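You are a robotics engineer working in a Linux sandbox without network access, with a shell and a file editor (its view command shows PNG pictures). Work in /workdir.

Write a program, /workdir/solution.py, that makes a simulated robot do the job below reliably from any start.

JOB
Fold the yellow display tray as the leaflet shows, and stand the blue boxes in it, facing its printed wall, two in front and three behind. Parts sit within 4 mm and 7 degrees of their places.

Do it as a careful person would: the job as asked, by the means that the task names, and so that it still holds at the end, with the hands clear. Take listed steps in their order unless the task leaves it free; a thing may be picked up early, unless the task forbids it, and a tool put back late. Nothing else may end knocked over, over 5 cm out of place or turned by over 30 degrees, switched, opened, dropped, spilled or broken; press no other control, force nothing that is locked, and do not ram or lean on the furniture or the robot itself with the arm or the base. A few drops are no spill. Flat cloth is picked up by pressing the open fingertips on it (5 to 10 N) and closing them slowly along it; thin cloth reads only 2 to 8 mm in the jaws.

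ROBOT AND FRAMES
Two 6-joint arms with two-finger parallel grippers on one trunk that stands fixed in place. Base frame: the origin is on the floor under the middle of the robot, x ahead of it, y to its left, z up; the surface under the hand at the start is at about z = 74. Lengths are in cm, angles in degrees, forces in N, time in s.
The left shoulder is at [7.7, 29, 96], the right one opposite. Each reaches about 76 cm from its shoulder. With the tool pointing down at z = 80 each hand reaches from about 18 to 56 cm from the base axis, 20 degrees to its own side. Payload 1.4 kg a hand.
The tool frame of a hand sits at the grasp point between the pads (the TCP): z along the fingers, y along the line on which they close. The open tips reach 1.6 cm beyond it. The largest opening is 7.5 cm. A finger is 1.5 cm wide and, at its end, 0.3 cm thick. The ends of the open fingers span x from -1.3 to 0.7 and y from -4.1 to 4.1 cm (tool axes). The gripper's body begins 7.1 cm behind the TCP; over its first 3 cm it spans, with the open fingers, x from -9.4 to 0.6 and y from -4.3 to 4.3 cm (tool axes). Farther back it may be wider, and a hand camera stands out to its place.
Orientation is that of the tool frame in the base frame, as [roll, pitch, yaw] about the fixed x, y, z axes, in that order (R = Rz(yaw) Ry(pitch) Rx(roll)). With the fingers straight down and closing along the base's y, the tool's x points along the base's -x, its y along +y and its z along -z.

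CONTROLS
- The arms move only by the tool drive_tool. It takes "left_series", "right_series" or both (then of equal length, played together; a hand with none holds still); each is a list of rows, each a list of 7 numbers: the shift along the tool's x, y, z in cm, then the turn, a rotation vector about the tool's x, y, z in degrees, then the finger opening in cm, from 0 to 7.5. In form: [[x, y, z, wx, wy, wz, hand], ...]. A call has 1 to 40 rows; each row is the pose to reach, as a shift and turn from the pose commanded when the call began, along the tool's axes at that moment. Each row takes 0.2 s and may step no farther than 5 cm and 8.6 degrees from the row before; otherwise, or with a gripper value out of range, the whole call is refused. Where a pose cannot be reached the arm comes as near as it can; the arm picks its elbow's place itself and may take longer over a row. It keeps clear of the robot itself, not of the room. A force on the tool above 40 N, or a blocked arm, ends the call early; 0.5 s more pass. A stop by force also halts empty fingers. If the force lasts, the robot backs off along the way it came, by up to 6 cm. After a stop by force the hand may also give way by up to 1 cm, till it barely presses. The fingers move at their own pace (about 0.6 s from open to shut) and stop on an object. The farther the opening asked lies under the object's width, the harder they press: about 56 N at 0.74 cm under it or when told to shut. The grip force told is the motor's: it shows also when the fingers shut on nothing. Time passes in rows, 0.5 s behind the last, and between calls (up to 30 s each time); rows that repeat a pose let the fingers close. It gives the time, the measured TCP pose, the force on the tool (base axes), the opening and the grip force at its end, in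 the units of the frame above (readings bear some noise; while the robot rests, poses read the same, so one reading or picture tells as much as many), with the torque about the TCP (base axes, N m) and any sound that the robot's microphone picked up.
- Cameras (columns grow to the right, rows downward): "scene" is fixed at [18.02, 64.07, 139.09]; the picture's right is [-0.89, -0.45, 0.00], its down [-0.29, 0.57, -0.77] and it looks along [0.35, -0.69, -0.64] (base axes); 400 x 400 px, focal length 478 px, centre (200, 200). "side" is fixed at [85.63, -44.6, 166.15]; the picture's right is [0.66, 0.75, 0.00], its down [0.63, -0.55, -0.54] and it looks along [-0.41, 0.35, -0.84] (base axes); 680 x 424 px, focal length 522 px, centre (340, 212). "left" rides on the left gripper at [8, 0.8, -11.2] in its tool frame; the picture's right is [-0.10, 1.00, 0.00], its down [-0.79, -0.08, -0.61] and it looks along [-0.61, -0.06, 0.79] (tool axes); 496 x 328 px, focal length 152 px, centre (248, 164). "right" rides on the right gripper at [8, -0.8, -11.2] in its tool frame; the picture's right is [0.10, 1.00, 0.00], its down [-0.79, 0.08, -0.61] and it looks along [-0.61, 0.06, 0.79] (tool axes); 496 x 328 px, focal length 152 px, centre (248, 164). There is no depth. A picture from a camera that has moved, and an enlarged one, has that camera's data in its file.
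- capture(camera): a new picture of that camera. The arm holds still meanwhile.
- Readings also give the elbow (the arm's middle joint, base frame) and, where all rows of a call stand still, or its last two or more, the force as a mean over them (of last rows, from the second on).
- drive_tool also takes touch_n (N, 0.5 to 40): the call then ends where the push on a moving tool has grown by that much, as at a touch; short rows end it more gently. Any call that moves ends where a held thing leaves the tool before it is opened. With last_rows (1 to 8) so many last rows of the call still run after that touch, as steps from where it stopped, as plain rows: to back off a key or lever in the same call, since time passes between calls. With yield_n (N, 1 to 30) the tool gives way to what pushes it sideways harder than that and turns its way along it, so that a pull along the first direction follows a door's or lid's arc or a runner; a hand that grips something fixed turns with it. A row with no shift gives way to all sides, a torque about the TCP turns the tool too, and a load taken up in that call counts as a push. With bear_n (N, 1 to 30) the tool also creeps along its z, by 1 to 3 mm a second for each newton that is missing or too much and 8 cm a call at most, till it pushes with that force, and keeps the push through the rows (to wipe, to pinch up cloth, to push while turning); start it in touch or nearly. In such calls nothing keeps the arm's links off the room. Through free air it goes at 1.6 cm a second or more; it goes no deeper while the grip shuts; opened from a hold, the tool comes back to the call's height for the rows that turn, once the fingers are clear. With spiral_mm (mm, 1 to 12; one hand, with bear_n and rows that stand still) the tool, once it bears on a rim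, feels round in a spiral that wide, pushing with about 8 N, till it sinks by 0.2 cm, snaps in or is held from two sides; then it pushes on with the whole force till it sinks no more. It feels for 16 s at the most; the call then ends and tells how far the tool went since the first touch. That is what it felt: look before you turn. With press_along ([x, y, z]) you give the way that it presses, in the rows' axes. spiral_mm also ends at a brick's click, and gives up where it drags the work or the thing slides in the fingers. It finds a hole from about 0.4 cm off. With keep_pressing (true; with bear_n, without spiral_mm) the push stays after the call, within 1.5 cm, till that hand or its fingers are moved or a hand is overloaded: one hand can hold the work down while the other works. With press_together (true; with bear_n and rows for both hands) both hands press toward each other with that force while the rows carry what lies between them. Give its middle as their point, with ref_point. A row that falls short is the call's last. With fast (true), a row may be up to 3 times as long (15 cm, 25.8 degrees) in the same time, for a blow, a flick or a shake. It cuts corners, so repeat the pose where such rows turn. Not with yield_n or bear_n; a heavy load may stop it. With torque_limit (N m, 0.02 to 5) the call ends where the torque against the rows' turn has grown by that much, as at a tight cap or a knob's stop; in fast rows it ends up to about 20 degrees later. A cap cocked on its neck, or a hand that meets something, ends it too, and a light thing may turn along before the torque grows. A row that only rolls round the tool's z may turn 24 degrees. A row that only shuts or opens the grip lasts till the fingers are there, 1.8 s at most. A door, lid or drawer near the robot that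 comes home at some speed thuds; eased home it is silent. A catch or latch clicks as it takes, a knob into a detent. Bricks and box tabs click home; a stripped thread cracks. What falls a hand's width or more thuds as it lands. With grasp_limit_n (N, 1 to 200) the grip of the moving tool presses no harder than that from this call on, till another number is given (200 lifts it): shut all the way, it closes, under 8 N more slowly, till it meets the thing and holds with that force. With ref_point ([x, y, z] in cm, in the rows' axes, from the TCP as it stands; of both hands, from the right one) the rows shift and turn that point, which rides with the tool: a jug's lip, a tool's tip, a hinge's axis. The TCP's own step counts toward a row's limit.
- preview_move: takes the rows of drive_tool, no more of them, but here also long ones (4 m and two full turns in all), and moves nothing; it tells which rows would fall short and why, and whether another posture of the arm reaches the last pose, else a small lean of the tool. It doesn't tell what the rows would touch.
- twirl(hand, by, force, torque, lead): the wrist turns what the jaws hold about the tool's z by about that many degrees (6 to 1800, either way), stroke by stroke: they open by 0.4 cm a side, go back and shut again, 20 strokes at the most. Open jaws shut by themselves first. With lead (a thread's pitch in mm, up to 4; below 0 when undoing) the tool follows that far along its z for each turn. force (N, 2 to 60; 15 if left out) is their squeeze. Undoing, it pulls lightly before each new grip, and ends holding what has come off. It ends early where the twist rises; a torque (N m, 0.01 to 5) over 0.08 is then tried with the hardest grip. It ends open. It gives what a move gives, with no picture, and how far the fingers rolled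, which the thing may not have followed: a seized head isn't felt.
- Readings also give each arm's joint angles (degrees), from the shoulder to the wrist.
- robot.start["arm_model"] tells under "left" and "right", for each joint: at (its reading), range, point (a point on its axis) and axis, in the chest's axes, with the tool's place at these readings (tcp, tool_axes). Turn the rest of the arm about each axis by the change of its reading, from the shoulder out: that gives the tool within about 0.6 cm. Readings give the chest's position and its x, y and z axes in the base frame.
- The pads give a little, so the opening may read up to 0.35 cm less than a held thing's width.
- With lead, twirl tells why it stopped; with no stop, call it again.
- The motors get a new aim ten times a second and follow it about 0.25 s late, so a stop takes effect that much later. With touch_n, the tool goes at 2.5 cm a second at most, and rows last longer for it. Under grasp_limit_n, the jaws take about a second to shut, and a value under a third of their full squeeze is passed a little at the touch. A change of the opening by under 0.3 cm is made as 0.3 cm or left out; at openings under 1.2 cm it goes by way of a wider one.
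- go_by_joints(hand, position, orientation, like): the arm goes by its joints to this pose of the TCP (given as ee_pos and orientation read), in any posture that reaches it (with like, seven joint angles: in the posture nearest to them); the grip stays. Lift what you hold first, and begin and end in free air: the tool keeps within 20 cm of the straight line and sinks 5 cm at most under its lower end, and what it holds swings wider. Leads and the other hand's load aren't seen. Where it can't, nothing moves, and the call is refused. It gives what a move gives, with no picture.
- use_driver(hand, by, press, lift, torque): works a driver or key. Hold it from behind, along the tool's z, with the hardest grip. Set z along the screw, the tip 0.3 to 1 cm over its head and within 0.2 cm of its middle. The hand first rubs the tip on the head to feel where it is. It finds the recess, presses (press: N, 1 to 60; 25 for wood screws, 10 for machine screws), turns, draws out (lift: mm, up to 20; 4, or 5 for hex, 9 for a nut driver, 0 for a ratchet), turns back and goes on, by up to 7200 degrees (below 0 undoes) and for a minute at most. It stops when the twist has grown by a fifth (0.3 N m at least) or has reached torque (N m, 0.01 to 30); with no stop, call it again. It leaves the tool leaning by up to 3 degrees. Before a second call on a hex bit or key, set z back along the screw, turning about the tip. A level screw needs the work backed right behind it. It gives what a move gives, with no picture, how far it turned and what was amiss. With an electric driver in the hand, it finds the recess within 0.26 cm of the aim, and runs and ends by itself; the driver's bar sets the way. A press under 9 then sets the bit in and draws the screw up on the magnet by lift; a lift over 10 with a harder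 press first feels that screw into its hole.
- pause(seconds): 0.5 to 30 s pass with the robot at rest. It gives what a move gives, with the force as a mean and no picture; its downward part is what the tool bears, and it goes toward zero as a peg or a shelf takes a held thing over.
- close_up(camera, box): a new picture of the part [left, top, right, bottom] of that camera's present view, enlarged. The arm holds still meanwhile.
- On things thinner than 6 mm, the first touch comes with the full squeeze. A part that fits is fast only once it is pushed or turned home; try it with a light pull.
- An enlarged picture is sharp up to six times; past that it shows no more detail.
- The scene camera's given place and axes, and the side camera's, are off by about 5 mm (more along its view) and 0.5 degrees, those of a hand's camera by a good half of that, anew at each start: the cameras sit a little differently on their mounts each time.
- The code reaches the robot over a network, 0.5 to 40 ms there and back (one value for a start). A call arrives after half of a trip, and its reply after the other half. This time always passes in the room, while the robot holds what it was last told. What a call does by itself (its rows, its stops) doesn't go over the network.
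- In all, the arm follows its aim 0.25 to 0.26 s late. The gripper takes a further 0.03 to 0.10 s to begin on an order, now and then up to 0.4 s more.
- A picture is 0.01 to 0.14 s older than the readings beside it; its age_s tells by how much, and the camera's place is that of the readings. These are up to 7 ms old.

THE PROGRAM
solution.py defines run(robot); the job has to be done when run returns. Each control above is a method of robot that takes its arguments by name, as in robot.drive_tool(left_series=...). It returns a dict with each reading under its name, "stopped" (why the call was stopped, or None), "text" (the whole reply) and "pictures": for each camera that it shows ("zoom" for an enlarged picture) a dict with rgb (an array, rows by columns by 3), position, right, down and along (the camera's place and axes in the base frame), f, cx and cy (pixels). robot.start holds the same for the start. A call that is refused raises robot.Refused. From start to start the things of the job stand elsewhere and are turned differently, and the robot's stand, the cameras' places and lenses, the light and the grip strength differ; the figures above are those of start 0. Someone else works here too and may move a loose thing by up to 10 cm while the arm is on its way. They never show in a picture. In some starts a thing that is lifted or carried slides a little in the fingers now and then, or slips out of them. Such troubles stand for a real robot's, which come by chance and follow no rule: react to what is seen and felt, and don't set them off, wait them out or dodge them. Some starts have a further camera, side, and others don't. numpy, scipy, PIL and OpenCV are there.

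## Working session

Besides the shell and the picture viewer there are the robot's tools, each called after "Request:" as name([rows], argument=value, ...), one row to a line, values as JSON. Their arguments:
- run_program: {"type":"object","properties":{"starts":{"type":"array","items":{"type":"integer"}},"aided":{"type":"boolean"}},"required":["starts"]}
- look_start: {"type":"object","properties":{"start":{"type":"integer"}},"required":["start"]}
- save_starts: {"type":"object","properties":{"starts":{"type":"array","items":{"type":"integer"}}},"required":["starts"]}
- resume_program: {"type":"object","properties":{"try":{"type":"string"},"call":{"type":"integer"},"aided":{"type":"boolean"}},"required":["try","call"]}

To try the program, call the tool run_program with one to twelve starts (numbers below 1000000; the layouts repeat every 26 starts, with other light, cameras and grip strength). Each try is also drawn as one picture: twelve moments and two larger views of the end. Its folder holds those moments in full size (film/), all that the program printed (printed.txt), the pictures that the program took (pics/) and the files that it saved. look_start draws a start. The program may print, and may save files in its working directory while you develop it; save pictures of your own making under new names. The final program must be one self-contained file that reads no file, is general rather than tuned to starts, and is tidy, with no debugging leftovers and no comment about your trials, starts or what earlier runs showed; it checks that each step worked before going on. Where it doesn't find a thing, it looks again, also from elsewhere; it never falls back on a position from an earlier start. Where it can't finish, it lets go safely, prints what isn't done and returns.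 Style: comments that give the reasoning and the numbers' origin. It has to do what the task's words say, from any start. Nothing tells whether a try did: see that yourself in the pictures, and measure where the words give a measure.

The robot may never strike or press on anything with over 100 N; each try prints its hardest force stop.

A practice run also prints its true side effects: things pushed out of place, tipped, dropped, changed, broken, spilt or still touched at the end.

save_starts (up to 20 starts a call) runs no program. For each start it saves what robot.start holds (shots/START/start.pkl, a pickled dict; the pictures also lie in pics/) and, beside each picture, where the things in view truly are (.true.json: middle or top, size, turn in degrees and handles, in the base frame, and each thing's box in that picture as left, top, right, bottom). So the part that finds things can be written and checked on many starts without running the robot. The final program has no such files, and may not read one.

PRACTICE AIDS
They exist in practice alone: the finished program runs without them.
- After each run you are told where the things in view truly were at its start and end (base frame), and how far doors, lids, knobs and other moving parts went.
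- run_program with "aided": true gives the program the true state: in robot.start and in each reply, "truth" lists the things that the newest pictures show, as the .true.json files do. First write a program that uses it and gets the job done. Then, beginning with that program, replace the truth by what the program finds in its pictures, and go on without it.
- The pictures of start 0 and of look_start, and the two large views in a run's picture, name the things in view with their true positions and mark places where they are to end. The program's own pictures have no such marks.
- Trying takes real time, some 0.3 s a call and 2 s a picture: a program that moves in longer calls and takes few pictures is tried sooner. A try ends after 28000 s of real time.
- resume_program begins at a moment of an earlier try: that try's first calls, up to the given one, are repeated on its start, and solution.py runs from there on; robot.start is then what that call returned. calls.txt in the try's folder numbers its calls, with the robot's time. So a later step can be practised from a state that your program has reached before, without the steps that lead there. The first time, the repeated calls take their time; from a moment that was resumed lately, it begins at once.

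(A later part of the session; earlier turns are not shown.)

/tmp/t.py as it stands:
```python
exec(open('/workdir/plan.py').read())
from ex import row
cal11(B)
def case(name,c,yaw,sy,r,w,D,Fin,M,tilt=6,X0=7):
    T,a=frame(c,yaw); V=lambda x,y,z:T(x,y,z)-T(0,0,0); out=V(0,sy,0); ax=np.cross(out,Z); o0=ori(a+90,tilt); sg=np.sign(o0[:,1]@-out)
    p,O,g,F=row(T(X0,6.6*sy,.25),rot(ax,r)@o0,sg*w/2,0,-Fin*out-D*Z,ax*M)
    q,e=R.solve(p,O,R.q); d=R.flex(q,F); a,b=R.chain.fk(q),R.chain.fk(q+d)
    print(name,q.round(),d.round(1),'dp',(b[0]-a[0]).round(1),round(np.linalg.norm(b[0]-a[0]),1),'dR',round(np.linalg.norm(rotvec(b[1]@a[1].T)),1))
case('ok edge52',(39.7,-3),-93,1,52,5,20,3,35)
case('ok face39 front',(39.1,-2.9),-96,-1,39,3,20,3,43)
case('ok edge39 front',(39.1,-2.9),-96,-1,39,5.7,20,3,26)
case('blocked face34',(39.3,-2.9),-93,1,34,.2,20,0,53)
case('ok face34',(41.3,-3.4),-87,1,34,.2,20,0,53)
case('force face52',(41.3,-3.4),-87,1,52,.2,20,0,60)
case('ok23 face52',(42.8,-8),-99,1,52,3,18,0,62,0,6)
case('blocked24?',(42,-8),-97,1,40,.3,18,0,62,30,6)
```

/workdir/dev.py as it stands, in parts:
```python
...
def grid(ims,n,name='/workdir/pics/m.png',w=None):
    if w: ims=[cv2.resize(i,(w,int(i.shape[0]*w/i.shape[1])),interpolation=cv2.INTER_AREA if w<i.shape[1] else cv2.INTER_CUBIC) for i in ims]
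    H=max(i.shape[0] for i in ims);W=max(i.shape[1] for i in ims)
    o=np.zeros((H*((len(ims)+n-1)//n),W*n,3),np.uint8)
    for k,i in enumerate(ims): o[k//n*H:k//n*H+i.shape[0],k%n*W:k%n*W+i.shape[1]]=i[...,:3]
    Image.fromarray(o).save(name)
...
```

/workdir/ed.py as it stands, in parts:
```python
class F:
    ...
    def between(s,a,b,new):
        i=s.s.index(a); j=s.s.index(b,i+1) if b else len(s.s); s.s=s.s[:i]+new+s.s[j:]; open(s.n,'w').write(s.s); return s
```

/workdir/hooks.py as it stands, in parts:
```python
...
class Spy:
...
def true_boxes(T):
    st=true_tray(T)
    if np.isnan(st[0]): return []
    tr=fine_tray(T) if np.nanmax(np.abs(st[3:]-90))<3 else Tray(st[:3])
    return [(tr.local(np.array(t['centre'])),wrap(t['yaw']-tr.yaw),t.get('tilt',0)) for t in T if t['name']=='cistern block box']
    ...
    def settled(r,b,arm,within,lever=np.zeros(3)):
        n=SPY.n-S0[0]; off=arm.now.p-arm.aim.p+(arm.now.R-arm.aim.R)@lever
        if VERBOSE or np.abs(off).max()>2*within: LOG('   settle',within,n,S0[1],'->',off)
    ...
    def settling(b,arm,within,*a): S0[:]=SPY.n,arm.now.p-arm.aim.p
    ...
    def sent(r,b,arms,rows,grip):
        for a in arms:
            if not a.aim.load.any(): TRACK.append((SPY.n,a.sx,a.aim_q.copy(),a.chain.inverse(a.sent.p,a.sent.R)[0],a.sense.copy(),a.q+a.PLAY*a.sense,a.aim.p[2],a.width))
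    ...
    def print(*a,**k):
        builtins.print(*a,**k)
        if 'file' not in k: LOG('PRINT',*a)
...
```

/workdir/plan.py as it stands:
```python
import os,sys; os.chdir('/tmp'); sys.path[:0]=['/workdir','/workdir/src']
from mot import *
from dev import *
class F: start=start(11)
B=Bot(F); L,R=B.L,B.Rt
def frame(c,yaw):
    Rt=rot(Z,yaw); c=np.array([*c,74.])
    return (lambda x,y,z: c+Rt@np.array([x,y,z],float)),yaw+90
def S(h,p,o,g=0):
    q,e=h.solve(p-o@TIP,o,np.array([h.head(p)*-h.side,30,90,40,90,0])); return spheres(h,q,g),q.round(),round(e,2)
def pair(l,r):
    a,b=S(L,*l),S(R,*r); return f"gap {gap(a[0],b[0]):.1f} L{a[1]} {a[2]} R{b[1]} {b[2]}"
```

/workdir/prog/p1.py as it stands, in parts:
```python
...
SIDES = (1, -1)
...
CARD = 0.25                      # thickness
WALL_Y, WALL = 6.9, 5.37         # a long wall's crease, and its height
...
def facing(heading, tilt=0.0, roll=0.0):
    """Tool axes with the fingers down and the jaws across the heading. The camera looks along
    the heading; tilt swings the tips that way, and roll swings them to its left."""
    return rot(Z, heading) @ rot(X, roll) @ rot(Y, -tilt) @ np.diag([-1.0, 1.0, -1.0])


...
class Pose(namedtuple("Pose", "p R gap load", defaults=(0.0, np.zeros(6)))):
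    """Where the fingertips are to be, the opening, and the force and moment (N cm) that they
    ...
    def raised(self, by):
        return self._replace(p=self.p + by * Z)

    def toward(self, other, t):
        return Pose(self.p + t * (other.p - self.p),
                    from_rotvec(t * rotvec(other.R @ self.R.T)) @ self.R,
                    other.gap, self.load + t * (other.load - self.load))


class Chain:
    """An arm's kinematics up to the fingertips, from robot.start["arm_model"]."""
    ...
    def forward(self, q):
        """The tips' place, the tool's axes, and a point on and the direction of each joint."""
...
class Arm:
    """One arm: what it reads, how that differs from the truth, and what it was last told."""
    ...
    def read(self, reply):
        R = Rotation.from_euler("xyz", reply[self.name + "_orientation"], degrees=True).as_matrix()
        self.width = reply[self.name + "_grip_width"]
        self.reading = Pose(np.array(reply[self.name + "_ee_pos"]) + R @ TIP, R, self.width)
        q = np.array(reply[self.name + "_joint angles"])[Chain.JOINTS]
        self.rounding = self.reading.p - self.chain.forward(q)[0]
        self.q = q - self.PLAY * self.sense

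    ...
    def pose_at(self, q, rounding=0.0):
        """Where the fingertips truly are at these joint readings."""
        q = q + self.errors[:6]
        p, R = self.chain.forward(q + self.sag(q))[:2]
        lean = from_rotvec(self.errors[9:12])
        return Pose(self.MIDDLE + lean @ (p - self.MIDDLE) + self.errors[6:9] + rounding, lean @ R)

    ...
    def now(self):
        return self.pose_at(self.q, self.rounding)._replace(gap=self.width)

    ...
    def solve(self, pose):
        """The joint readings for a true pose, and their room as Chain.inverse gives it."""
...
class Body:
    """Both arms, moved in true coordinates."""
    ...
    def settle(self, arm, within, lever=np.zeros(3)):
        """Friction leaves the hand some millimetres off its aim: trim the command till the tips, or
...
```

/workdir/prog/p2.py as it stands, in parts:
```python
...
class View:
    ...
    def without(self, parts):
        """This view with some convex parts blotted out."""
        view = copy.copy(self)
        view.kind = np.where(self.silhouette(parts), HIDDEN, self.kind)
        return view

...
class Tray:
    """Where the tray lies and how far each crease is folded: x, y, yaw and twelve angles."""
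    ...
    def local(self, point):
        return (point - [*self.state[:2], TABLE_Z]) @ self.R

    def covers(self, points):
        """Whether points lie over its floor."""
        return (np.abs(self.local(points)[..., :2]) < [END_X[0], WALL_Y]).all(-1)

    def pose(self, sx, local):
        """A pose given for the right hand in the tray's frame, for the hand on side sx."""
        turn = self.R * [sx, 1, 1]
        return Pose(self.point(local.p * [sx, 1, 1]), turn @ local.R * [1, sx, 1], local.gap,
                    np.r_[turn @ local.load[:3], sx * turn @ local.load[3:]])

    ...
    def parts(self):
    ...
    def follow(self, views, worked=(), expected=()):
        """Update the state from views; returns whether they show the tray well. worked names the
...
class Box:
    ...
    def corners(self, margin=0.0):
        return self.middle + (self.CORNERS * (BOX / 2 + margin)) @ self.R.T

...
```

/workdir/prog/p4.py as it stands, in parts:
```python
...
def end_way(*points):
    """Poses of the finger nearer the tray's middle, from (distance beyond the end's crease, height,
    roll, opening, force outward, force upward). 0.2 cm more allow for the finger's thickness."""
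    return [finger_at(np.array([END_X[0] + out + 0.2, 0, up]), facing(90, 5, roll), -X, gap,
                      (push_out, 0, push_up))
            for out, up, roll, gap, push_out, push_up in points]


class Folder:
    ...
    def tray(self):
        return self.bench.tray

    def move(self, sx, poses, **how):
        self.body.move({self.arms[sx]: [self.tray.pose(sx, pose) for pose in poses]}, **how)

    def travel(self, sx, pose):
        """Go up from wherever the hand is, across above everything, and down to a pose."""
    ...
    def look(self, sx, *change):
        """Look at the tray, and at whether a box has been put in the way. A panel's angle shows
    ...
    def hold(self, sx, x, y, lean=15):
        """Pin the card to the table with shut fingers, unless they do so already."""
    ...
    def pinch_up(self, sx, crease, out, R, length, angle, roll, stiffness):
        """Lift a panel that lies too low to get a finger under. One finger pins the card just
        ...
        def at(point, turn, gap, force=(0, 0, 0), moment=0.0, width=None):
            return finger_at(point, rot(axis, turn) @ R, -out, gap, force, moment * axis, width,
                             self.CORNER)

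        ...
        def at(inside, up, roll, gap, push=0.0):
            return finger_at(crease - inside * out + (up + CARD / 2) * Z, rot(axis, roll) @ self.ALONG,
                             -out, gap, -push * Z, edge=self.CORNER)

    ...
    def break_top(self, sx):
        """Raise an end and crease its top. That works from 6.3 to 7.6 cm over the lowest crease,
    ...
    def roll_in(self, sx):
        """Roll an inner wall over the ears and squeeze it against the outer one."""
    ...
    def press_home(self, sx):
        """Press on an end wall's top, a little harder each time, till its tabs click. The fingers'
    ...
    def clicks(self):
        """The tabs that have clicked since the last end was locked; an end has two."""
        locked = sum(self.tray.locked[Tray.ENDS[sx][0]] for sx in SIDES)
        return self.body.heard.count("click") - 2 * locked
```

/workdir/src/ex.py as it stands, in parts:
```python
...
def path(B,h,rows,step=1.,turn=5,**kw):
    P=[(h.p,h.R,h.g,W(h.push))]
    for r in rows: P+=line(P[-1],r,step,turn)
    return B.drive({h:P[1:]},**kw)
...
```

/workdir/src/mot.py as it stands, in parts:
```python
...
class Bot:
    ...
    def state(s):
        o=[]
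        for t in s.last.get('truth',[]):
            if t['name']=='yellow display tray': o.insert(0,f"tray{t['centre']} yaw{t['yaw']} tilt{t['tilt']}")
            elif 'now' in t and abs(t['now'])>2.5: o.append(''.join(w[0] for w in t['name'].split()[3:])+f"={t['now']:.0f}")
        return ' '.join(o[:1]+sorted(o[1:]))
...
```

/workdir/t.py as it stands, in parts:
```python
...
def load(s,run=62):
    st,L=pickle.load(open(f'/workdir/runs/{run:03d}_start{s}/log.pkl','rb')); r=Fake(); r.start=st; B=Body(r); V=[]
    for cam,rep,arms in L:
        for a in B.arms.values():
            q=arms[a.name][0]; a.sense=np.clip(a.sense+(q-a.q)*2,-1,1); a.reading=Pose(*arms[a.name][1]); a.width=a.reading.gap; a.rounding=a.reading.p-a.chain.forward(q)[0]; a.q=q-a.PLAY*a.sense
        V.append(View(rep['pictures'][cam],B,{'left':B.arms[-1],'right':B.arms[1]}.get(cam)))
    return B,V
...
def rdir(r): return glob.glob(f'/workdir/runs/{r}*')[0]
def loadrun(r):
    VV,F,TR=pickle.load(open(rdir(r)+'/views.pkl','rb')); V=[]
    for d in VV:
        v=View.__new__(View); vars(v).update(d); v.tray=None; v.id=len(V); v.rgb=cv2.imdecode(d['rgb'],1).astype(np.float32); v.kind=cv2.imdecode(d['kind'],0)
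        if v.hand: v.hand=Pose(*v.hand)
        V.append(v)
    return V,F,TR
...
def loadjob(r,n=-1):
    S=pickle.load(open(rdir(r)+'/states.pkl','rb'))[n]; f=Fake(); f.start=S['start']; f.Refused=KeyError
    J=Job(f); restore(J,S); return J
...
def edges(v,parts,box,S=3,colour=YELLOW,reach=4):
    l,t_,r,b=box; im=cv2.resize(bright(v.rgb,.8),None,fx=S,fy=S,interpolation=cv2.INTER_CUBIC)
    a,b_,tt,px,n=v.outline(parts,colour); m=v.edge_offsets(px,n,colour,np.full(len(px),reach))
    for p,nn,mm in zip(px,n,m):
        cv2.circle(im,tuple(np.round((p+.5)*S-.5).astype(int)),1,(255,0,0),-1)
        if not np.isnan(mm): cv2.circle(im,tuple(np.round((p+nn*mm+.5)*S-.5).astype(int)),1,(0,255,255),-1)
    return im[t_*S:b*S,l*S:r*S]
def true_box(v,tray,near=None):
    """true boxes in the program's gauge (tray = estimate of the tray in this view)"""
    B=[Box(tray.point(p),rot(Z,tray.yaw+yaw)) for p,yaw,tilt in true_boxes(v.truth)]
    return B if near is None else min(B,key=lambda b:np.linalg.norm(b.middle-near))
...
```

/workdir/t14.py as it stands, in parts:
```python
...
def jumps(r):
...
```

```bash
cd /workdir && export OMP_NUM_THREADS=1 OPENBLAS_NUM_THREADS=1 && cat > t20.py <<'E'
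"""joint steps in a stretch of calls: t20.py TRY sx a b"""
from t import *
r,sx,a,b=sys.argv[1],*map(int,sys.argv[2:5])
V,F,TR=loadrun(r); J=loadjob(r); arm=J.bench.arms[sx]; q0=None
for k,t,stop,rep,T in TR:
  if a<=k<=b:
    arm.read(rep); q=np.array(rep[arm.name+'_joint angles'])[Chain.JOINTS]
    if q0 is None: q0=q; p0=arm.reading.p
    l=J.bench.tray.local(arm.now.p); x=min(true_boxes(T),key=lambda x:np.linalg.norm(x[0]-l))
    print(k,' '.join(f'{v:.1f}' for v in q-q0),'|',' '.join(f'{v:.2f}' for v in l),'| box',' '.join(f'{v:.2f}' for v in x[0]),x[2]); q0=q
E
python3 t20.py 076_start13 -1 598 624; python3 t20.py 076_start13 -1 438 457
```

```text
598 0.0 0.0 0.0 0.0 0.0 0.0 | 3.14 -3.39 8.59 | box 3.39 -3.33 4.40 0
599 -0.3 0.0 -2.3 2.8 0.1 -0.1 | 2.93 -3.29 9.64 | box 3.39 -3.33 4.40 0
600 0.3 2.9 5.6 -8.5 -0.1 0.2 | 3.06 -3.38 5.03 | box 3.39 -3.33 4.40 0
601 0.0 0.3 0.0 -0.1 0.0 -0.1 | 3.00 -3.38 4.82 | box 3.31 -3.44 4.40 0
602 0.0 -0.2 -0.9 2.1 0.0 0.0 | 2.70 -3.64 5.38 | box 3.14 -3.67 4.80 1
603 -0.1 0.2 -1.3 0.3 0.0 0.4 | 3.11 -3.22 5.68 | box 3.59 -3.30 5.30 0
605 0.3 1.1 -1.6 1.3 1.2 0.5 | 2.97 -3.14 5.61 | box 3.36 -3.13 5.20 1
606 0.3 0.2 -1.3 1.2 0.0 0.2 | 3.30 -3.27 6.05 | box 3.68 -3.19 5.60 1
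607 0.0 0.1 0.6 -1.5 0.0 0.0 | 3.49 -2.99 5.66 | box 3.86 -3.06 5.20 1
608 0.0 -0.1 0.9 -0.3 0.0 0.0 | 3.21 -3.23 5.37 | box 3.59 -3.30 4.90 1
609 0.1 0.1 0.0 0.6 0.0 0.0 | 3.05 -3.49 5.37 | box 3.41 -3.43 4.90 2
610 -0.1 0.3 -2.6 1.5 0.0 -0.1 | 3.55 -3.00 6.15 | box 3.94 -2.94 5.70 1
611 0.0 -0.1 1.1 -1.0 0.0 0.0 | 3.47 -3.03 5.79 | box 3.76 -3.07 5.30 1
612 0.0 0.0 0.9 -0.5 0.0 0.0 | 3.20 -3.27 5.41 | box 3.49 -3.31 4.90 2
613 0.0 0.1 -0.5 1.2 0.0 0.0 | 3.06 -3.46 5.66 | box 3.41 -3.43 5.20 2
614 0.0 0.4 -2.3 0.8 0.0 -0.1 | 3.60 -2.91 6.20 | box 4.04 -2.93 5.80 1
615 0.0 0.4 1.0 -1.9 0.0 0.1 | 3.73 -2.81 5.37 | box 4.03 -2.83 5.00 1
616 0.0 -0.6 2.5 -1.6 0.1 0.0 | 3.37 -3.10 4.87 | box 3.77 -3.17 4.40 1
617 0.0 -0.2 0.4 0.5 -0.1 0.0 | 3.09 -3.39 4.89 | box 3.51 -3.41 4.40 0
618 0.0 0.0 -0.7 0.6 0.1 0.0 | 3.18 -3.28 5.20 | box 3.59 -3.30 4.70 0
619 0.0 0.6 -1.1 0.4 0.0 0.0 | 3.39 -3.10 5.21 | box 3.86 -3.06 4.80 0
620 0.1 0.0 -0.4 -0.3 0.0 0.0 | 3.63 -2.87 5.30 | box 3.94 -2.94 4.80 1
621 0.0 -0.3 1.7 -1.0 0.1 0.0 | 3.32 -3.18 4.84 | box 3.68 -3.19 4.40 0
622 0.0 0.0 0.0 0.6 0.0 0.0 | 3.14 -3.32 4.89 | box 3.49 -3.31 4.40 0
623 0.0 -0.1 0.0 -0.1 -0.1 0.0 | 3.18 -3.28 4.93 | box 3.49 -3.31 4.40 0
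624 -0.5 -3.4 -6.8 10.2 0.0 -0.2 | 2.92 -3.20 10.59 | box 3.49 -3.31 4.40 0
438 0.0 0.0 0.0 0.0 0.0 0.0 | -0.16 2.81 7.20 | box 0.22 2.86 6.50 1
439 0.1 0.0 0.2 -0.8 0.0 0.1 | 0.03 2.98 7.04 | box 0.30 2.97 6.30 1
440 0.0 0.1 1.7 -1.8 0.0 0.0 | -0.01 2.95 6.30 | box 0.32 2.87 5.60 0
441 -0.1 -0.1 1.4 -0.9 0.0 -0.2 | -0.27 2.69 5.75 | box 0.07 2.53 5.00 1
442 0.0 0.1 -1.4 1.6 0.0 -0.1 | -0.29 2.71 6.30 | box 0.15 2.64 5.60 1
443 0.0 0.3 -0.7 0.0 0.0 0.0 | -0.12 2.92 6.31 | box 0.32 2.87 5.60 1
444 0.0 -0.1 0.3 -0.8 0.0 0.0 | -0.01 3.10 6.24 | box 0.40 2.99 5.50 0
445 0.1 0.0 1.6 -0.6 0.0 0.0 | -0.31 2.62 5.60 | box 0.07 2.53 4.80 1
446 -0.1 0.0 -0.7 0.9 0.0 0.0 | -0.37 2.60 5.88 | box 0.07 2.53 5.10 1
447 0.0 0.1 -1.9 1.0 0.0 0.0 | 0.02 3.07 6.63 | box 0.40 2.99 5.90 0
448 0.0 0.2 1.5 -2.2 0.0 0.0 | 0.08 3.11 5.76 | box 0.49 3.10 5.10 0
449 0.0 -0.1 1.8 -0.9 0.0 0.0 | -0.21 2.76 5.15 | box 0.15 2.64 4.40 0
450 0.0 0.1 0.0 0.6 0.0 0.0 | -0.45 2.56 5.11 | box -0.03 2.51 4.40 0
451 0.0 0.1 -2.4 1.2 0.0 0.0 | -0.01 3.00 5.92 | box 0.50 3.00 5.30 1
452 0.1 0.0 0.7 -0.8 0.0 0.0 | 0.03 3.04 5.70 | box 0.40 2.99 4.90 0
453 -0.1 -0.2 1.6 -1.0 0.0 0.0 | -0.26 2.78 5.11 | box 0.15 2.64 4.40 0
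454 0.0 0.1 0.1 0.6 0.0 0.0 | -0.48 2.55 5.12 | box -0.02 2.42 4.40 0
455 -0.1 0.0 -2.1 1.0 0.0 0.0 | -0.15 3.07 5.97 | box 0.40 2.99 5.30 1
456 0.1 0.0 -0.6 0.6 0.0 0.0 | -0.02 3.05 6.12 | box 0.49 3.01 4.40 0
457 -0.2 -2.2 -6.8 9.9 0.0 -0.1 | -0.41 2.66 10.99 | box 0.49 3.01 4.40 0
```

```bash
cd /workdir && export OMP_NUM_THREADS=1 OPENBLAS_NUM_THREADS=1 && python3 -c "
from t import *
for r in ('076_start13','076_start14','076_start15','076_start16','076_start18','076_start20'):
  S=pickle.load(open(rdir(r)+'/states.pkl','rb'))['track']
  for sx in SIDES:
    T=[s for s in S if s[1]==sx and s[6]>84 and (np.abs(s[4])==1).all()]
    lag=np.array([s[3]-s[5] for s in T]); se=np.array([s[4] for s in T])
    p=[lag[se[:,j]>0,j] for j in range(6)]; m=[lag[se[:,j]<0,j] for j in range(6)]
    print(r[9:],sx,len(T),'fric',np.array([(np.median(a)-np.median(b))/2 for a,b in zip(p,m)]),'bias',np.array([(np.median(a)+np.median(b))/2 for a,b in zip(p,m)]),'sd',np.array([(a.std()+b.std())/2 for a,b in zip(p,m)]))
"
```

```text
13 1 60 fric [0.15 0.65 0.47 0.4  0.31 0.35] bias [-0.11 -0.06 -0.16  0.07 -0.07 -0.12] sd [0.19 0.28 0.36 0.26 0.18 0.23]
13 -1 64 fric [0.13 0.74 0.64 0.31 0.19 0.43] bias [-0.61 -0.12 -0.58  0.72 -1.07 -0.26] sd [0.36 0.62 0.5  0.43 0.58 0.29]
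14 1 43 fric [0.29 0.78 0.57 0.26 0.38 0.36] bias [-0.03  0.   -0.07  0.03 -0.1  -0.03] sd [0.14 0.29 0.39 0.29 0.23 0.19]
14 -1 40 fric [0.35 0.67 0.64 0.38 0.13 0.35] bias [-0.2  -0.09 -0.37  0.27 -0.68 -0.12] sd [0.31 0.36 0.4  0.33 0.65 0.19]
15 1 54 fric [0.25 0.66 0.46 0.44 0.32 0.44] bias [ 0.02 -0.1   0.1  -0.06  0.09  0.12] sd [0.28 1.01 1.08 1.08 0.47 0.21]
15 -1 35 fric [0.11 0.84 0.68 0.51 0.29 0.29] bias [-0.62  0.18 -0.43  0.32 -0.85 -0.08] sd [0.39 0.4  0.33 0.35 0.7  0.31]
16 1 63 fric [0.25 0.66 0.5  0.36 0.37 0.34] bias [-0.02  0.06 -0.02 -0.02 -0.04 -0.06] sd [0.16 0.26 0.32 0.27 0.26 0.19]
16 -1 23 fric [0.28 0.65 0.55 0.38 0.39 0.41] bias [-0.04  0.06 -0.3   0.14 -0.06  0.02] sd [0.29 0.33 0.22 0.23 0.72 0.21]
18 1 62 fric [0.17 0.63 0.41 0.37 0.39 0.37] bias [-0.   -0.01 -0.12  0.15  0.02 -0.05] sd [0.13 0.22 0.28 0.28 0.18 0.18]
18 -1 39 fric [0.44 0.71 0.55 0.46 0.56 0.41] bias [-0.26  0.08 -0.53  0.47 -0.95  0.04] sd [0.4  0.44 0.55 0.47 0.77 0.23]
20 1 64 fric [0.25 0.63 0.52 0.39 0.41 0.39] bias [ 0.04 -0.1   0.19 -0.2  -0.04  0.06] sd [0.53 0.84 0.78 1.01 1.   0.49]
20 -1 59 fric [0.22 0.74 0.42 0.43 0.38 0.35] bias [ 0.02 -0.35  0.13 -0.02 -0.13  0.01] sd [0.44 0.54 0.47 1.46 0.8  2.4 ]
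```

```bash
cd /workdir && export OMP_NUM_THREADS=1 OPENBLAS_NUM_THREADS=1 && cat > t21.py <<'E'
"""drift of the believed command: residual lag per joint over time"""
from t import *
for r in sys.argv[1:]:
  S=pickle.load(open(rdir(r)+'/states.pkl','rb'))['track']; VV,F,TR=pickle.load(open(rdir(r)+'/views.pkl','rb'))
  print(r,'stops',[(k,s[s.index('(')+1:][:5] if '(' in s else s[:20]) for k,t,s,*_ in TR if s])
  for sx in (-1,):
    T=[s for s in S if s[1]==sx and s[6]>84 and (np.abs(s[4])==1).all()]
    for i in range(0,len(T),6):
        B=T[i:i+6]; print(sx,B[0][0],B[-1][0],np.median([s[3]-s[5]-Arm.FRICTION*s[4] for s in B],0).round(1))
E
python3 t21.py 076_start13 076_start18
```

```text
076_start13 stops [(158, 'right'), (223, 'right'), (225, 'right'), (227, 'right')]
-1 1 29 [ 0.1 -0.2 -0.2  0.3 -0.1  0.1]
-1 31 68 [ 0.1 -0.  -0.2  0.  -0.   0.1]
-1 118 286 [-0.  -0.1 -0.4  0.4 -0.1  0. ]
-1 351 482 [-0.5  0.3 -0.9  1.1 -1.4 -0.1]
-1 484 562 [-0.5 -0.5 -0.6  0.7 -1.2 -0.2]
-1 564 627 [-0.7 -0.2 -0.9  0.8 -1.  -0.4]
-1 658 704 [-0.8 -0.1 -1.   1.2 -1.  -0.4]
-1 737 780 [-0.7 -0.2 -0.6  0.8 -1.2 -0.3]
-1 782 841 [-0.8 -0.1 -0.6  0.9 -1.  -0.3]
-1 843 863 [-0.8  0.5 -0.7  0.8 -1.  -0.5]
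-1 867 879 [-0.8  0.  -0.8  1.  -1.3 -0.5]
076_start18 stops [(167, 'right'), (170, 'right'), (231, 'right'), (234, 'right')]
-1 1 31 [ 0.1 -0.1 -0.   0.1  0.   0.1]
-1 33 65 [ 0.1  0.   0.1 -0.1 -0.1  0.2]
-1 82 193 [ 0.1  0.  -0.1 -0.1 -0.2  0.1]
-1 281 322 [-0.8 -0.  -0.6  0.7 -1.7 -0.2]
-1 358 415 [-0.6  0.5 -0.7  0.7 -1.5 -0.1]
-1 448 571 [-0.6  0.4 -0.9  0.8 -1.3 -0.4]
-1 591 603 [-0.6  1.2 -1.1  0.7 -1.2 -0.3]
```

```bash
cd /workdir && export OMP_NUM_THREADS=1 OPENBLAS_NUM_THREADS=1 && python3 -c "
from t import *
for r in ('076_start13','076_start18'):
  VV,F,TR=pickle.load(open(rdir(r)+'/views.pkl','rb')); tot=0
  for a,b in zip(TR,TR[1:]):
    if b[2]:
        d=(np.array(b[3]['left_joint angles'])-a[3]['left_joint angles'])[Chain.JOINTS]; tot=tot+d; print(b[0],d,a[3]['left_wrist_force'],b[3]['left_wrist_force']); s=b[2]
  print(tot)
print(s)
"; python3 t21.py 076_start16 076_start14
```

```text
158 [-0.2 -0.4 -0.1  0.2 -1.1  0.2] [0.4, 0.1, 22.0] [-0.3, 0.4, 0.5]
223 [-0.2 -0.5 -0.2  0.5 -1.2  0.2] [-0.3, -0.1, 21.8] [0.6, 0.5, 0.8]
225 [-0.2 -0.5 -0.1  0.6 -1.2  0.2] [-0.1, 0.7, 23.7] [0.4, 0.1, 0.7]
227 [-0.3 -0.4 -0.1  0.7 -1.2  0.2] [-2.3, 1.9, 23.2] [1.3, 0.0, 0.5]
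[-0.9 -1.8 -0.5  2.  -4.7  0.8]
167 [-0.2 -0.3 -0.1  0.1 -1.1  0.2] [-0.2, 0.4, 22.0] [0.0, -0.6, 1.2]
170 [-0.2 -0.3 -0.1  0.  -1.3  0.2] [0.8, 1.7, 23.3] [0.0, 0.9, 0.8]
231 [-0.1 -0.3 -0.2  0.3 -1.4  0.3] [-0.4, 0.3, 22.8] [0.5, 0.3, -0.1]
234 [-0.3 -0.3 -0.1  0.4 -1.4  0.3] [-0.3, 0.4, 23.0] [1.4, 0.6, 1.3]
[-0.8 -1.2 -0.5  0.8 -5.2  1. ]
stopped in row 8 (right hand): the held thing left the tool; the commanded pose is now the measured one
076_start16 stops [(207, 'right'), (208, 'right'), (209, 'right'), (210, 'right'), (213, 'right'), (274, 'right'), (275, 'right'), (276, 'right'), (277, 'right'), (427, 'right'), (440, 'right')]
-1 1 29 [-0.  -0.1 -0.1  0.1  0.1  0. ]
-1 31 93 [ 0.   0.2 -0.3  0.   0.1  0. ]
-1 136 326 [-0.1  0.1 -0.5  0.2 -0.2 -0. ]
-1 328 462 [-0.6  0.2 -0.4  0.5 -1.5  0.3]
076_start14 stops [(177, 'right'), (180, 'right'), (245, 'right'), (248, 'right')]
-1 1 31 [-0.   0.  -0.3  0.3 -0.1  0. ]
-1 33 53 [ 0.  -0.1 -0.2  0.1 -0.   0. ]
-1 58 146 [ 0.  -0.2  0.1 -0.   0.  -0. ]
-1 148 290 [-0.5 -0.1 -0.5  0.3 -1.1 -0. ]
-1 292 368 [-0.6 -0.  -0.7  0.6 -1.2 -0.1]
-1 383 535 [-0.5  0.  -0.8  0.8 -1.  -0.2]
-1 559 633 [-0.6  0.1 -0.4  0.5 -1.2 -0.3]
```

```bash
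cd /workdir
cat > /tmp/e1.py <<'E'
import sys; sys.path.insert(0,'/workdir')
from ed import F
f=F(1)
f.r('''        self.trim = np.zeros(6)   # what Body.settle added to the command; it fades with motion
''','''        self.trim = np.zeros(6)   # what Body.settle added to the command, till the next travel
        self.rests = 5            # how many rests the belief in the robot's own command is worth
''')
f.r('''    def sag(self, q):''','''    def recheck(self):
        """Rows count from the robot's own command, which is known only roughly after a stop.
        The mean of the misses at rest in free air tells by how much it is off."""
        self.rests += 1
        p, R = self.chain.forward(self.aim_q + self.PLAY * self.sense)[:2]
        shown = Pose(self.sent.p + self.reading.p - p, self.reading.R @ R.T @ self.sent.R, self.sent.gap)
        self.sent = self.sent.toward(shown, 1 / self.rests)

    def sag(self, q):''')
f.r('''            with_box = any(arm.holds_box for arm in arms)
''','''            with_box = any(arm.holds_box for arm in arms)
            idle = {arm: arm.reading for arm in self.arms.values() if arm not in arms}
''')
f.r('''            # A stop makes both hands' measured poses their commanded ones.
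            idle = [arm for arm in self.arms.values() if arm not in arms]
            held = [arm.sent for arm in idle]
            arms = arms + idle
            for arm in arms:
                arm.sent = arm.reading._replace(gap=arm.sent.gap)
''','''            # A stop makes both hands' poses at that moment their commanded ones.
            held = [arm.sent for arm in idle]
            arms = arms + list(idle)
            for arm in arms:
                arm.sent, arm.rests = idle.get(arm, arm.reading)._replace(gap=arm.sent.gap), 1
''')
f.between('    def settle(self, arm, within','    def travel(self, goals','''    def settle(self, arm, within, lever=np.zeros(3), back=1.2):
        """Friction leaves the hand some millimetres off its aim, and from rest the joints move
        only in jumps. But the same approach ends the same way. So back off upward and come again,
        trimmed by the miss, till the tips, or a point at this lever from them, are within so many cm."""
        aim = arm.aim
        run_up = arm.solve(aim.raised(back))[0] - arm.aim_q
        run_up = np.where(np.abs(run_up) > 0.4, run_up, np.copysign(0.4, -arm.sense))
        start = arm.pose_at(arm.aim_q + run_up)._replace(gap=aim.gap, load=aim.load)
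        for gain in (0.8, 0.9, 0.7, 0.5, 0.5):
            now = arm.now
            if not within < np.abs(aim.p - now.p + (aim.R - now.R) @ lever).max() < 1.2:
                return
            arm.trim += gain * (arm.aim_q - arm.solve(now)[0])
            self.move({arm: [start, start, aim]})

''')
f.r('''            paths[arm] += [goal] * 3
        self.move(paths, step, 8.0, grip=40)
''','''            paths[arm] += [goal] * 3
            arm.trim *= 0
        self.move(paths, step, 8.0, grip=40)
        for arm in goals:
            arm.recheck()
''')
f=F(4)
f.r('''    AGAIN = [(5.5, 9, 38, 7, 0, 0), (2, 8, 38, 7, -1, 0), (-1, 7.2, 38, 6.6, -2, 0),
             (-3.6, 6.9, 38, 5.8, -3, 0)]
    # One finger rolls the inner wall down while the other backs the outer wall:
    ROLL = [(-2.8, 5.6, 30, 4.6, -1.5, -2), (-3.2, 4.2, 18, 4.4, -1, -3), (-3.2, 2.2, 0, 3.7, 0, -2)]
''','''    AGAIN = [(1.5, 8.2, 38, 7.4, 0, 0), (-2, 8.1, 38, 7.4, 0, 0), (-4, 8.2, 38, 7.4, -1.5, 1),
             (-5.4, 7.9, 38, 6.8, -3, 0), (-3.4, 6.5, 40, 4.2, -3, 0), (-2.9, 5.2, 35, 3.4, -3, -2),
             (-3.2, 3.9, 18, 3.5, -2.5, -3), (-3.2, 2.2, 0, 3.5, 0, -2)]
''')
f.r('''    # An end that is curled already is raised by the other finger:
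''','''    # It then rolls the inner wall down, while the other finger comes to back the outer wall:
    ROLL = [(-2.8, 5.6, 30, 4.6, -1.5, -2), (-3.2, 4.2, 18, 4.4, -1, -3), (-3.2, 2.2, 0, 3.7, 0, -2)]
    # An end that is curled already is raised by the other finger, and held so for the roll:
''')
f.between('        near = -4.0 if start','            way = next((way','''        nears = (-4, -1, 2) if start[Tray.WALLS[-1]] < 5 else (-1, 2)
        paths = {}
        for sx, arm in self.arms.items():
            out = 14.0 if start[Tray.ENDS[sx][0]] < 10 else 7.0
            ways = ([stage.pose(sx, Pose(np.array([out, near, 0.3]), facing(90, tilt, 10)))
                     for stage, tilt in zip(stages, np.linspace(first, 5, 9))]
                    for near in nears for first in (5, 15, 25, 35, 45, -5, -15))
''')
f.r('''    def hold(self, sx, x, y, lean=15):''','''    def hold(self, sx, x, y, push=20, lean=15):''')
f.r('''pose._replace(load=np.r_[-20 * Z, 0, 0, 0])], step=0.7)''','''pose._replace(load=np.r_[-push * Z, 0, 0, 0])], step=0.7)''')
f.r('''length, angle, roll, stiffness):''','''length, angle, roll, stiffness, grip=12):''')
f.r('''the first. stiffness (N cm a radian) is the moment that the roll is given."""''','''the first. stiffness (N cm a radian) is the moment that the roll is given. Returns whether
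        the panel stayed between the jaws."""''')
f.r('''span)] * 6, grip=12)''','''span)] * 6, grip=grip)''')
f.r('''                       at(pin + 7 * Z, 0, gaps[-1])], step=2.0)
''','''                       at(pin + 7 * Z, 0, gaps[-1])], step=2.0)
        return roll > 0 and width > 3.8
''')
f.r('''        """Crease an end flap while the blank is flat, so that a finger can get under it later."""''','''        """Crease an end flap while the blank is flat, so that a finger can get under it later.
        Bent much past 55 degrees, its crease would grow too soft to break the top's."""''')
f.r('''        self.pinch_up(sx, np.array([16.9, 0, CARD]), X, self.ACROSS, 5.6, angle, 52 - 0.9 * angle, 35)
        self.look(sx, [inner], 22)
''','''        crease = np.array([16.9, 0, CARD])
        held = self.pinch_up(sx, crease, X, self.ACROSS, 5.6, angle, 52 - 1.2 * angle, 35)
        self.look(sx, [inner], 22 if held else max(angle, 7))
''')
f.r('''            self.pinch_up(1, np.array([7, sy * WALL_Y, CARD]), sy * Y, self.ALONG, WALL, angle,
                          28 if angle < 6 else 52, 55)
''','''            # Pressed down, the tips creep toward the robot, which is away from the back crease.
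            crease = np.array([7, sy * WALL_Y + 0.5 * (sy > 0), CARD])
            roll, grip = (28, 15) if angle < 6 else (52, 12)  # an uncreased wall is stiffer
            self.pinch_up(1, crease, sy * Y, self.ALONG, WALL, angle, roll, 55, grip)
''')
f.r('''        self.move(sx, [pose.raised(lead) for pose in end_way(*self.BREAK)])
''','''        self.move(sx, [pose.raised(lead) for pose in end_way(*self.BREAK)])
''')
f.r('''    def roll_in(self, sx):
        """Roll an inner wall over the ears and squeeze it against the outer one."""
        arm = self.arms[sx]
        self.move(sx, end_way(*self.ROLL))
''','''    def roll_in(self, sx):
        """Raise an end, roll its inner wall over the ears and squeeze it against the outer one."""
        arm = self.arms[sx]
        if self.tray.state[Tray.ENDS[sx][1:]].sum() < 55:
            self.break_top(sx)
            self.move(sx, end_way(*self.ROLL))
        else:
            self.travel(sx, *end_way(self.AGAIN[0]))
            self.move(sx, end_way(*self.AGAIN))
''')
f.r('''        self.body.settle(self.arms[sx], 0.2)''','''        self.body.settle(self.arms[sx], 0.3, back=-1.2)''')
f.between('        self.hold(-sx, 6.2, -0.6, 22)','        if self.tray.state[end[0]] < 15:  #','''        self.hold(-sx, 5.9, -0.6, 14, 21)
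        if self.tray.state[end[0]] < 80:
            self.roll_in(sx)
''')
f.r('''            if self.clicks() >= 2 or self.press_home(sx):''','''            if self.press_home(sx):''')
E
cat ed.py; python3 /tmp/e1.py; cat mock.py | head -50
```

```text
class F:
    def __init__(s,n): s.n=f'/workdir/prog/p{n}.py' if isinstance(n,int) else n; s.s=open(s.n).read()
    def r(s,a,b):
        assert s.s.count(a)==1,(s.s.count(a),a); s.s=s.s.replace(a,b); open(s.n,'w').write(s.s); return s
    def between(s,a,b,new):
        i=s.s.index(a); j=s.s.index(b,i+1) if b else len(s.s); s.s=s.s[:i]+new+s.s[j:]; open(s.n,'w').write(s.s); return s
"""kinematic dry run of the whole job: python3 mock.py 0 1 2 [-v]"""
import t,sys,time
from t import *
from dev import start
VERB='-v' in sys.argv
def fixed(p,body):
    v=View.__new__(View); v.rgb=p['rgb'].astype(np.float32); v.f=p['f']; v.centre=np.array([p['cx'],p['cy']])-.5; v.origin=np.array(p['position'],float); v.axes=np.stack([p['right'],p['down'],p['along']],1); v.tray=None
    v.kind=v.sort_pixels(np.vstack([a.balls(a.q,a.width) for a in body.arms.values()])); return v
def dry(s,S=None):
    r=Fake(); r.start=start(s); r.Refused=KeyError; J=Job(r); b=J.bench; log=[]; worst={'stand':(99,),'room':(99,)}; cur=['']; rows_n=[0]
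    def send(self,arms,rows,grip):
        rows_n[0]+=len(rows)+2.5
        for row in rows:
            for a,p in zip(arms,row):
                worst['stand']=min(worst['stand'],(round(off_stand(p),1),cur[0])); 
                if p.p[2]<83: worst['room']=min(worst['room'],(round(a.chain.inverse(p.p,p.R)[1],1),cur[0]))
        for a,p in zip(arms,rows[-1]): a.q=a.aim_q; a.sent=p; a.rounding=0.; a.width=max(p.gap,{12:6.2,15:.25}.get(grip,.25 if a.width==.25 else .9*(p.gap==.3)))
    Body.send=send; Body.settle=lambda *a:None; Body.look=lambda s,a:None; Tray.follow=lambda *a:True; Bench.see_tray=Tray.has_moved=lambda *a,**k:False; t.find_boxes=lambda *a:[]
    def measure(self,box,v):
        box.looks+=1
        if min(-a.aim.R[2,2] for a in b.arms.values())>cos(35): box.read=1
        return True
    Porter.measure=measure; Porter.as_held=staticmethod(lambda g,v:g); Porter.check_hold=staticmethod(lambda g:None); Bench.count_boxes=lambda *a:None
    def survey(self):
        V=[fixed(p,b.body) for n,p in r.start['pictures'].items()]
        T=truth(s); tr=[x for x in T if x['name']=='yellow display tray'][0]; self.tray=Tray([*tr['centre'][:2],tr['yaw']])
        self.boxes=[Box.resting(x['centre'],x['yaw']) for x in T if x['name'].startswith('cis')]
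        for x in self.boxes: x.read=1.*(x.middle[0]<62)
        o=(sum(v.kind_at(v.pixels(MAP))==GREEN for v in V)>=1)|footprint(self.tray.parts())
        o=cv2.morphologyEx(o.astype(np.uint8),cv2.MORPH_OPEN,np.ones((3,3),np.uint8))
        self.open=cv2.morphologyEx(o,cv2.MORPH_CLOSE,np.ones((25,25),np.uint8))>0
        self.park(*self.arms.values())
        if S: S(J)
    Bench.survey=survey
    def wrap_(name,effect):
        f=ORIG.setdefault(name,getattr(Folder,name))
        def g(self,*a):
            cur[0]=name+str(a); x=f(self,*a); effect(b.tray.state,*a); return x
        setattr(Folder,name,g)
    def sl(st): st[:3]=HOME+DRIFT; log.append('SLIDE')
    def fl(st,sx): st[Tray.ENDS[sx][2]]=25
    def wl(st,sy):
        i=Tray.WALLS[sy]; st[i]={0:12,12:33,33:70,70:89}[round(st[i])]
        if st[i]==89: st[[Tray.EARS[sx,sy] for sx in SIDES]]=-35
    def er(st,sx,sy): st[Tray.EARS[sx,sy]]=84
    def ce(st,sx):
        if st[Tray.ENDS[sx][0]]<80: st[Tray.ENDS[sx]]=90,75,105; b.body.heard+='click click'
        else: log.append('END')
    for n,e in dict(slide_home=sl,bend_flap=fl,raise_wall=wl,turn_ear=er,close_end=ce).items(): wrap_(n,e)
    car=ORIG.setdefault('car',Porter.carry)
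```

```bash
cd /workdir && export OMP_NUM_THREADS=1 OPENBLAS_NUM_THREADS=1 && python3 - <<'E'
import sys; sys.path.insert(0,'/workdir')
from ed import F
F(1).r('''        self.trim *= np.exp(-np.abs(q - self.aim_q).max() / 10)
''','')
F('mock.py').r("Body.settle=lambda *a:None","Body.settle=lambda *a,**k:None; Arm.recheck=lambda s:None").r("{12:6.2,15:.25}.get(grip,","{12:6.2,15:6.2 if 'wall' in cur[0] else .25}.get(grip,")
F('hooks.py').r("def settled(r,b,arm,within,lever=np.zeros(3)):","def settled(r,b,arm,within,lever=np.zeros(3),**k):").r("def settling(b,arm,within,*a):","def settling(b,arm,within,*a,**k):").r("'aim_q','q')}","'aim_q','q','rests')}")
E
sed -n '/^def fit/,/^def plate/p' prog/p2.py; sed -n '/    def without/,/    def near_face/p' prog/p2.py
python3 -c "
from t import *
import t
f0=t.fit
def f(*a,**k):
    r=f0(*a,**k); print('  fit',len(r.x),r.matched,round(r.share,2)); return r
t.fit=f; ims=[]
for r,i in (('076_start13',96),('076_start18',88),('076_start18',98)):
    V,F,TR=loadrun(r); fo=[x for x in F if i in x['views']][0]; tr=Tray(fo['state']); tr.locked=fo['locked']; v=V[i].without([b.corners(.5) for b in true_box(V[i],tr) if tr.covers(b.middle)])
    print(r,i,tr.follow([v])); ims+=[edges(v,tr.parts(),(100,0,400,230),2)]
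grid(ims,3)
"
```

```text
def fit(shape, guess, spread, views, colour, reach=1.5):
    """Move shape(x), a list of convex parts, onto the edges of a colour in the views.

    x starts at guess and is held there as firmly as spread says. Edges are sought within reach
    cm at first, then ever closer. The result tells how many outline points met an edge, and which
    share of the visible ones that is."""
    x = np.array(guess, float)
    prior = 1 / np.asarray(spread, float) ** 2
    for radius in reach * np.array([1, 1, 0.7, 0.45, 0.25, 0, 0]):
        parts = shape(x)
        corners = np.vstack(parts)
        slopes = np.stack([np.vstack(shape(x + d)) - corners for d in 0.01 * np.eye(len(x))], -1)
        rows, tried = [np.zeros((0, len(x) + 2))], 0
        for view in views:
            a, b, t, pixels, normals = view.outline(parts, colour)
            points = (1 - t) * corners[a] + t * corners[b]
            use = view.shows(points) | (colour == YELLOW)
            if not use.any():
                continue
            depth = view.depth(points)
            span = np.maximum(radius * view.f / depth, 2.5)
            miss = view.edge_offsets(pixels, normals, colour, span)
            pull = np.c_[view.f * normals, -(normals * (pixels - view.centre)).sum(1)]
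            moves = 100 * ((1 - t[..., None]) * slopes[a] + t[..., None] * slopes[b])
            J = np.einsum("ni,nik->nk", pull @ view.axes.T / depth[:, None], moves)
            rows.append(np.c_[J, miss, span][use & ~np.isnan(miss)])
            by_box = np.isnan(miss) & (view.kind_at(pixels + 3 * normals) == BLUE)
            tried += (use & ~by_box).sum()  # where a box is in the way, no edge can be asked for
        rows = np.vstack(rows)
        J, miss, span = rows[:, :-2], rows[:, -2], rows[:, -1]
        step = np.zeros(len(x))
        for tolerance in (1, 0.5, 0.3, 0.3):  # stray edges lose their weight
            weight = 1 / (1 + ((miss - J @ step) / (tolerance * span)) ** 2) * 2.5 / span
            information = J.T @ (weight[:, None] * J) + np.diag(prior)
            step = np.linalg.solve(information, J.T @ (weight * miss) + prior * (guess - x))
        x = x + step
    matched = int((np.abs(miss - J @ step) < 1.5).sum())
    return Fit(x, np.linalg.inv(information), matched, matched / max(tried, 1))


# ---------------------------------------------------------------- the tray

def plate(outline):
    def without(self, parts):
        """This view with some convex parts blotted out."""
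        view = copy.copy(self)
        view.kind = np.where(self.silhouette(parts), HIDDEN, self.kind)
        return view

    def shows(self, points):
        """Which points are not behind a wall of the closed tray."""
        if not self.tray:
            return np.ones(points.shape[:-1], bool)
        sight = self.origin - points
        to_rim = sight * np.clip((TABLE_Z + RIM - points[..., 2:]) / sight[..., 2:], 0, 1)
        inside = [self.tray.covers(points + share * to_rim) for share in np.linspace(0, 1, 5)]
        return np.all(inside, 0) | ~np.any(inside, 0)

    def kind_of(self, points):
        return np.where(self.shows(points), self.kind_at(self.pixels(points)), HIDDEN)

    def near_face(self, plate):
  fit 3 104 0.55
  fit 15 107 0.55
076_start13 96 True
  fit 3 127 0.56
  fit 15 128 0.57
076_start18 88 True
  fit 3 116 0.55
  fit 15 116 0.55
076_start18 98 False
```

View /workdir/pics/m.png

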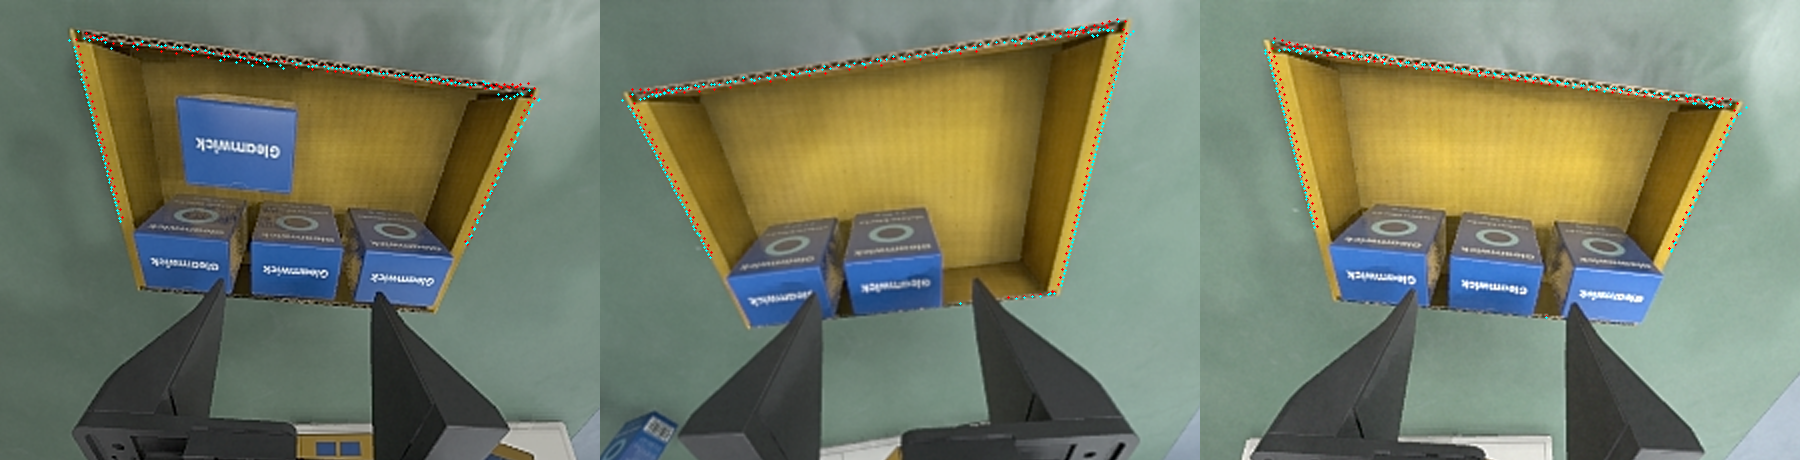

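```bash
cd /workdir && export OMP_NUM_THREADS=1 OPENBLAS_NUM_THREADS=1 && python3 -c "
from t import *
r='076_start13'
V,F,TR=loadrun(r); J=loadjob(r); arm=J.bench.arms[1]
for k,t,stop,rep,T in TR:
  if 673<=k<=683 or 694<=k<=696:
    arm.read(rep); l=J.bench.tray.local(arm.now.p); B=sorted(true_boxes(T),key=lambda x:np.linalg.norm(x[0]-l)); o=min(B,key=lambda x:np.linalg.norm(x[0][:2]-[3.3,-3]))
    print(k,l.round(1),arm.width,'box',B[0][0].round(1),B[0][2],'| nb',o[0].round(1),round(o[1]),o[2])
"
```

```text
673 [43.3  3.2  9. ] 5.82 box [43.4  3.2  4.1] 0 | nb [ 3.5 -3.2  4.4] 0 0
674 [43.3  3.2  5.2] 5.82 box [43.4  3.2  4.1] 0 | nb [ 3.5 -3.2  4.4] 0 0
675 [43.3  3.   5.1] 3.58 box [43.4  3.1  4.1] 0 | nb [ 3.5 -3.2  4.4] 0 0
676 [43.3  3.2  6.8] 3.58 box [43.5  3.3  5.7] 0 | nb [ 3.5 -3.2  4.4] 0 0
677 [-3.6 -3.3 15.5] 3.75 box [-4.1 -2.8 13. ] 7 | nb [ 2.9 -4.4  4.4] -10 0
679 [-2.9 -3.3 14.7] 3.75 box [-3.3 -3.  12.1] 7 | nb [ 2.9 -4.4  4.4] -10 0
680 [-3.3 -3.  16.2] 3.75 box [-3.9 -2.6 13.7] 8 | nb [ 2.9 -4.4  4.4] -10 0
681 [-2.9 -3.2 14.7] 3.75 box [-3.2 -2.9 12. ] 7 | nb [ 2.9 -4.4  4.4] -10 0
682 [-3.3 -3.  16.1] 3.75 box [-3.9 -2.6 13.5] 8 | nb [ 2.9 -4.4  4.4] -10 0
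683 [-2.9 -3.2 14.9] 3.75 box [-3.3 -3.  12.2] 7 | nb [ 2.9 -4.4  4.4] -10 0
694 [-3.1 -3.1  7. ] 3.64 box [-3.4 -2.7  4.5] 4 | nb [ 2.9 -4.4  4.4] -10 0
695 [-3.4 -3.1  6.9] 4.73 box [-3.3 -2.4  4.4] 0 | nb [ 2.9 -4.4  4.4] -10 0
696 [-3.3 -3.2 10.7] 7.5 box [-3.3 -2.4  4.4] 0 | nb [ 2.9 -4.4  4.4] -10 0
```

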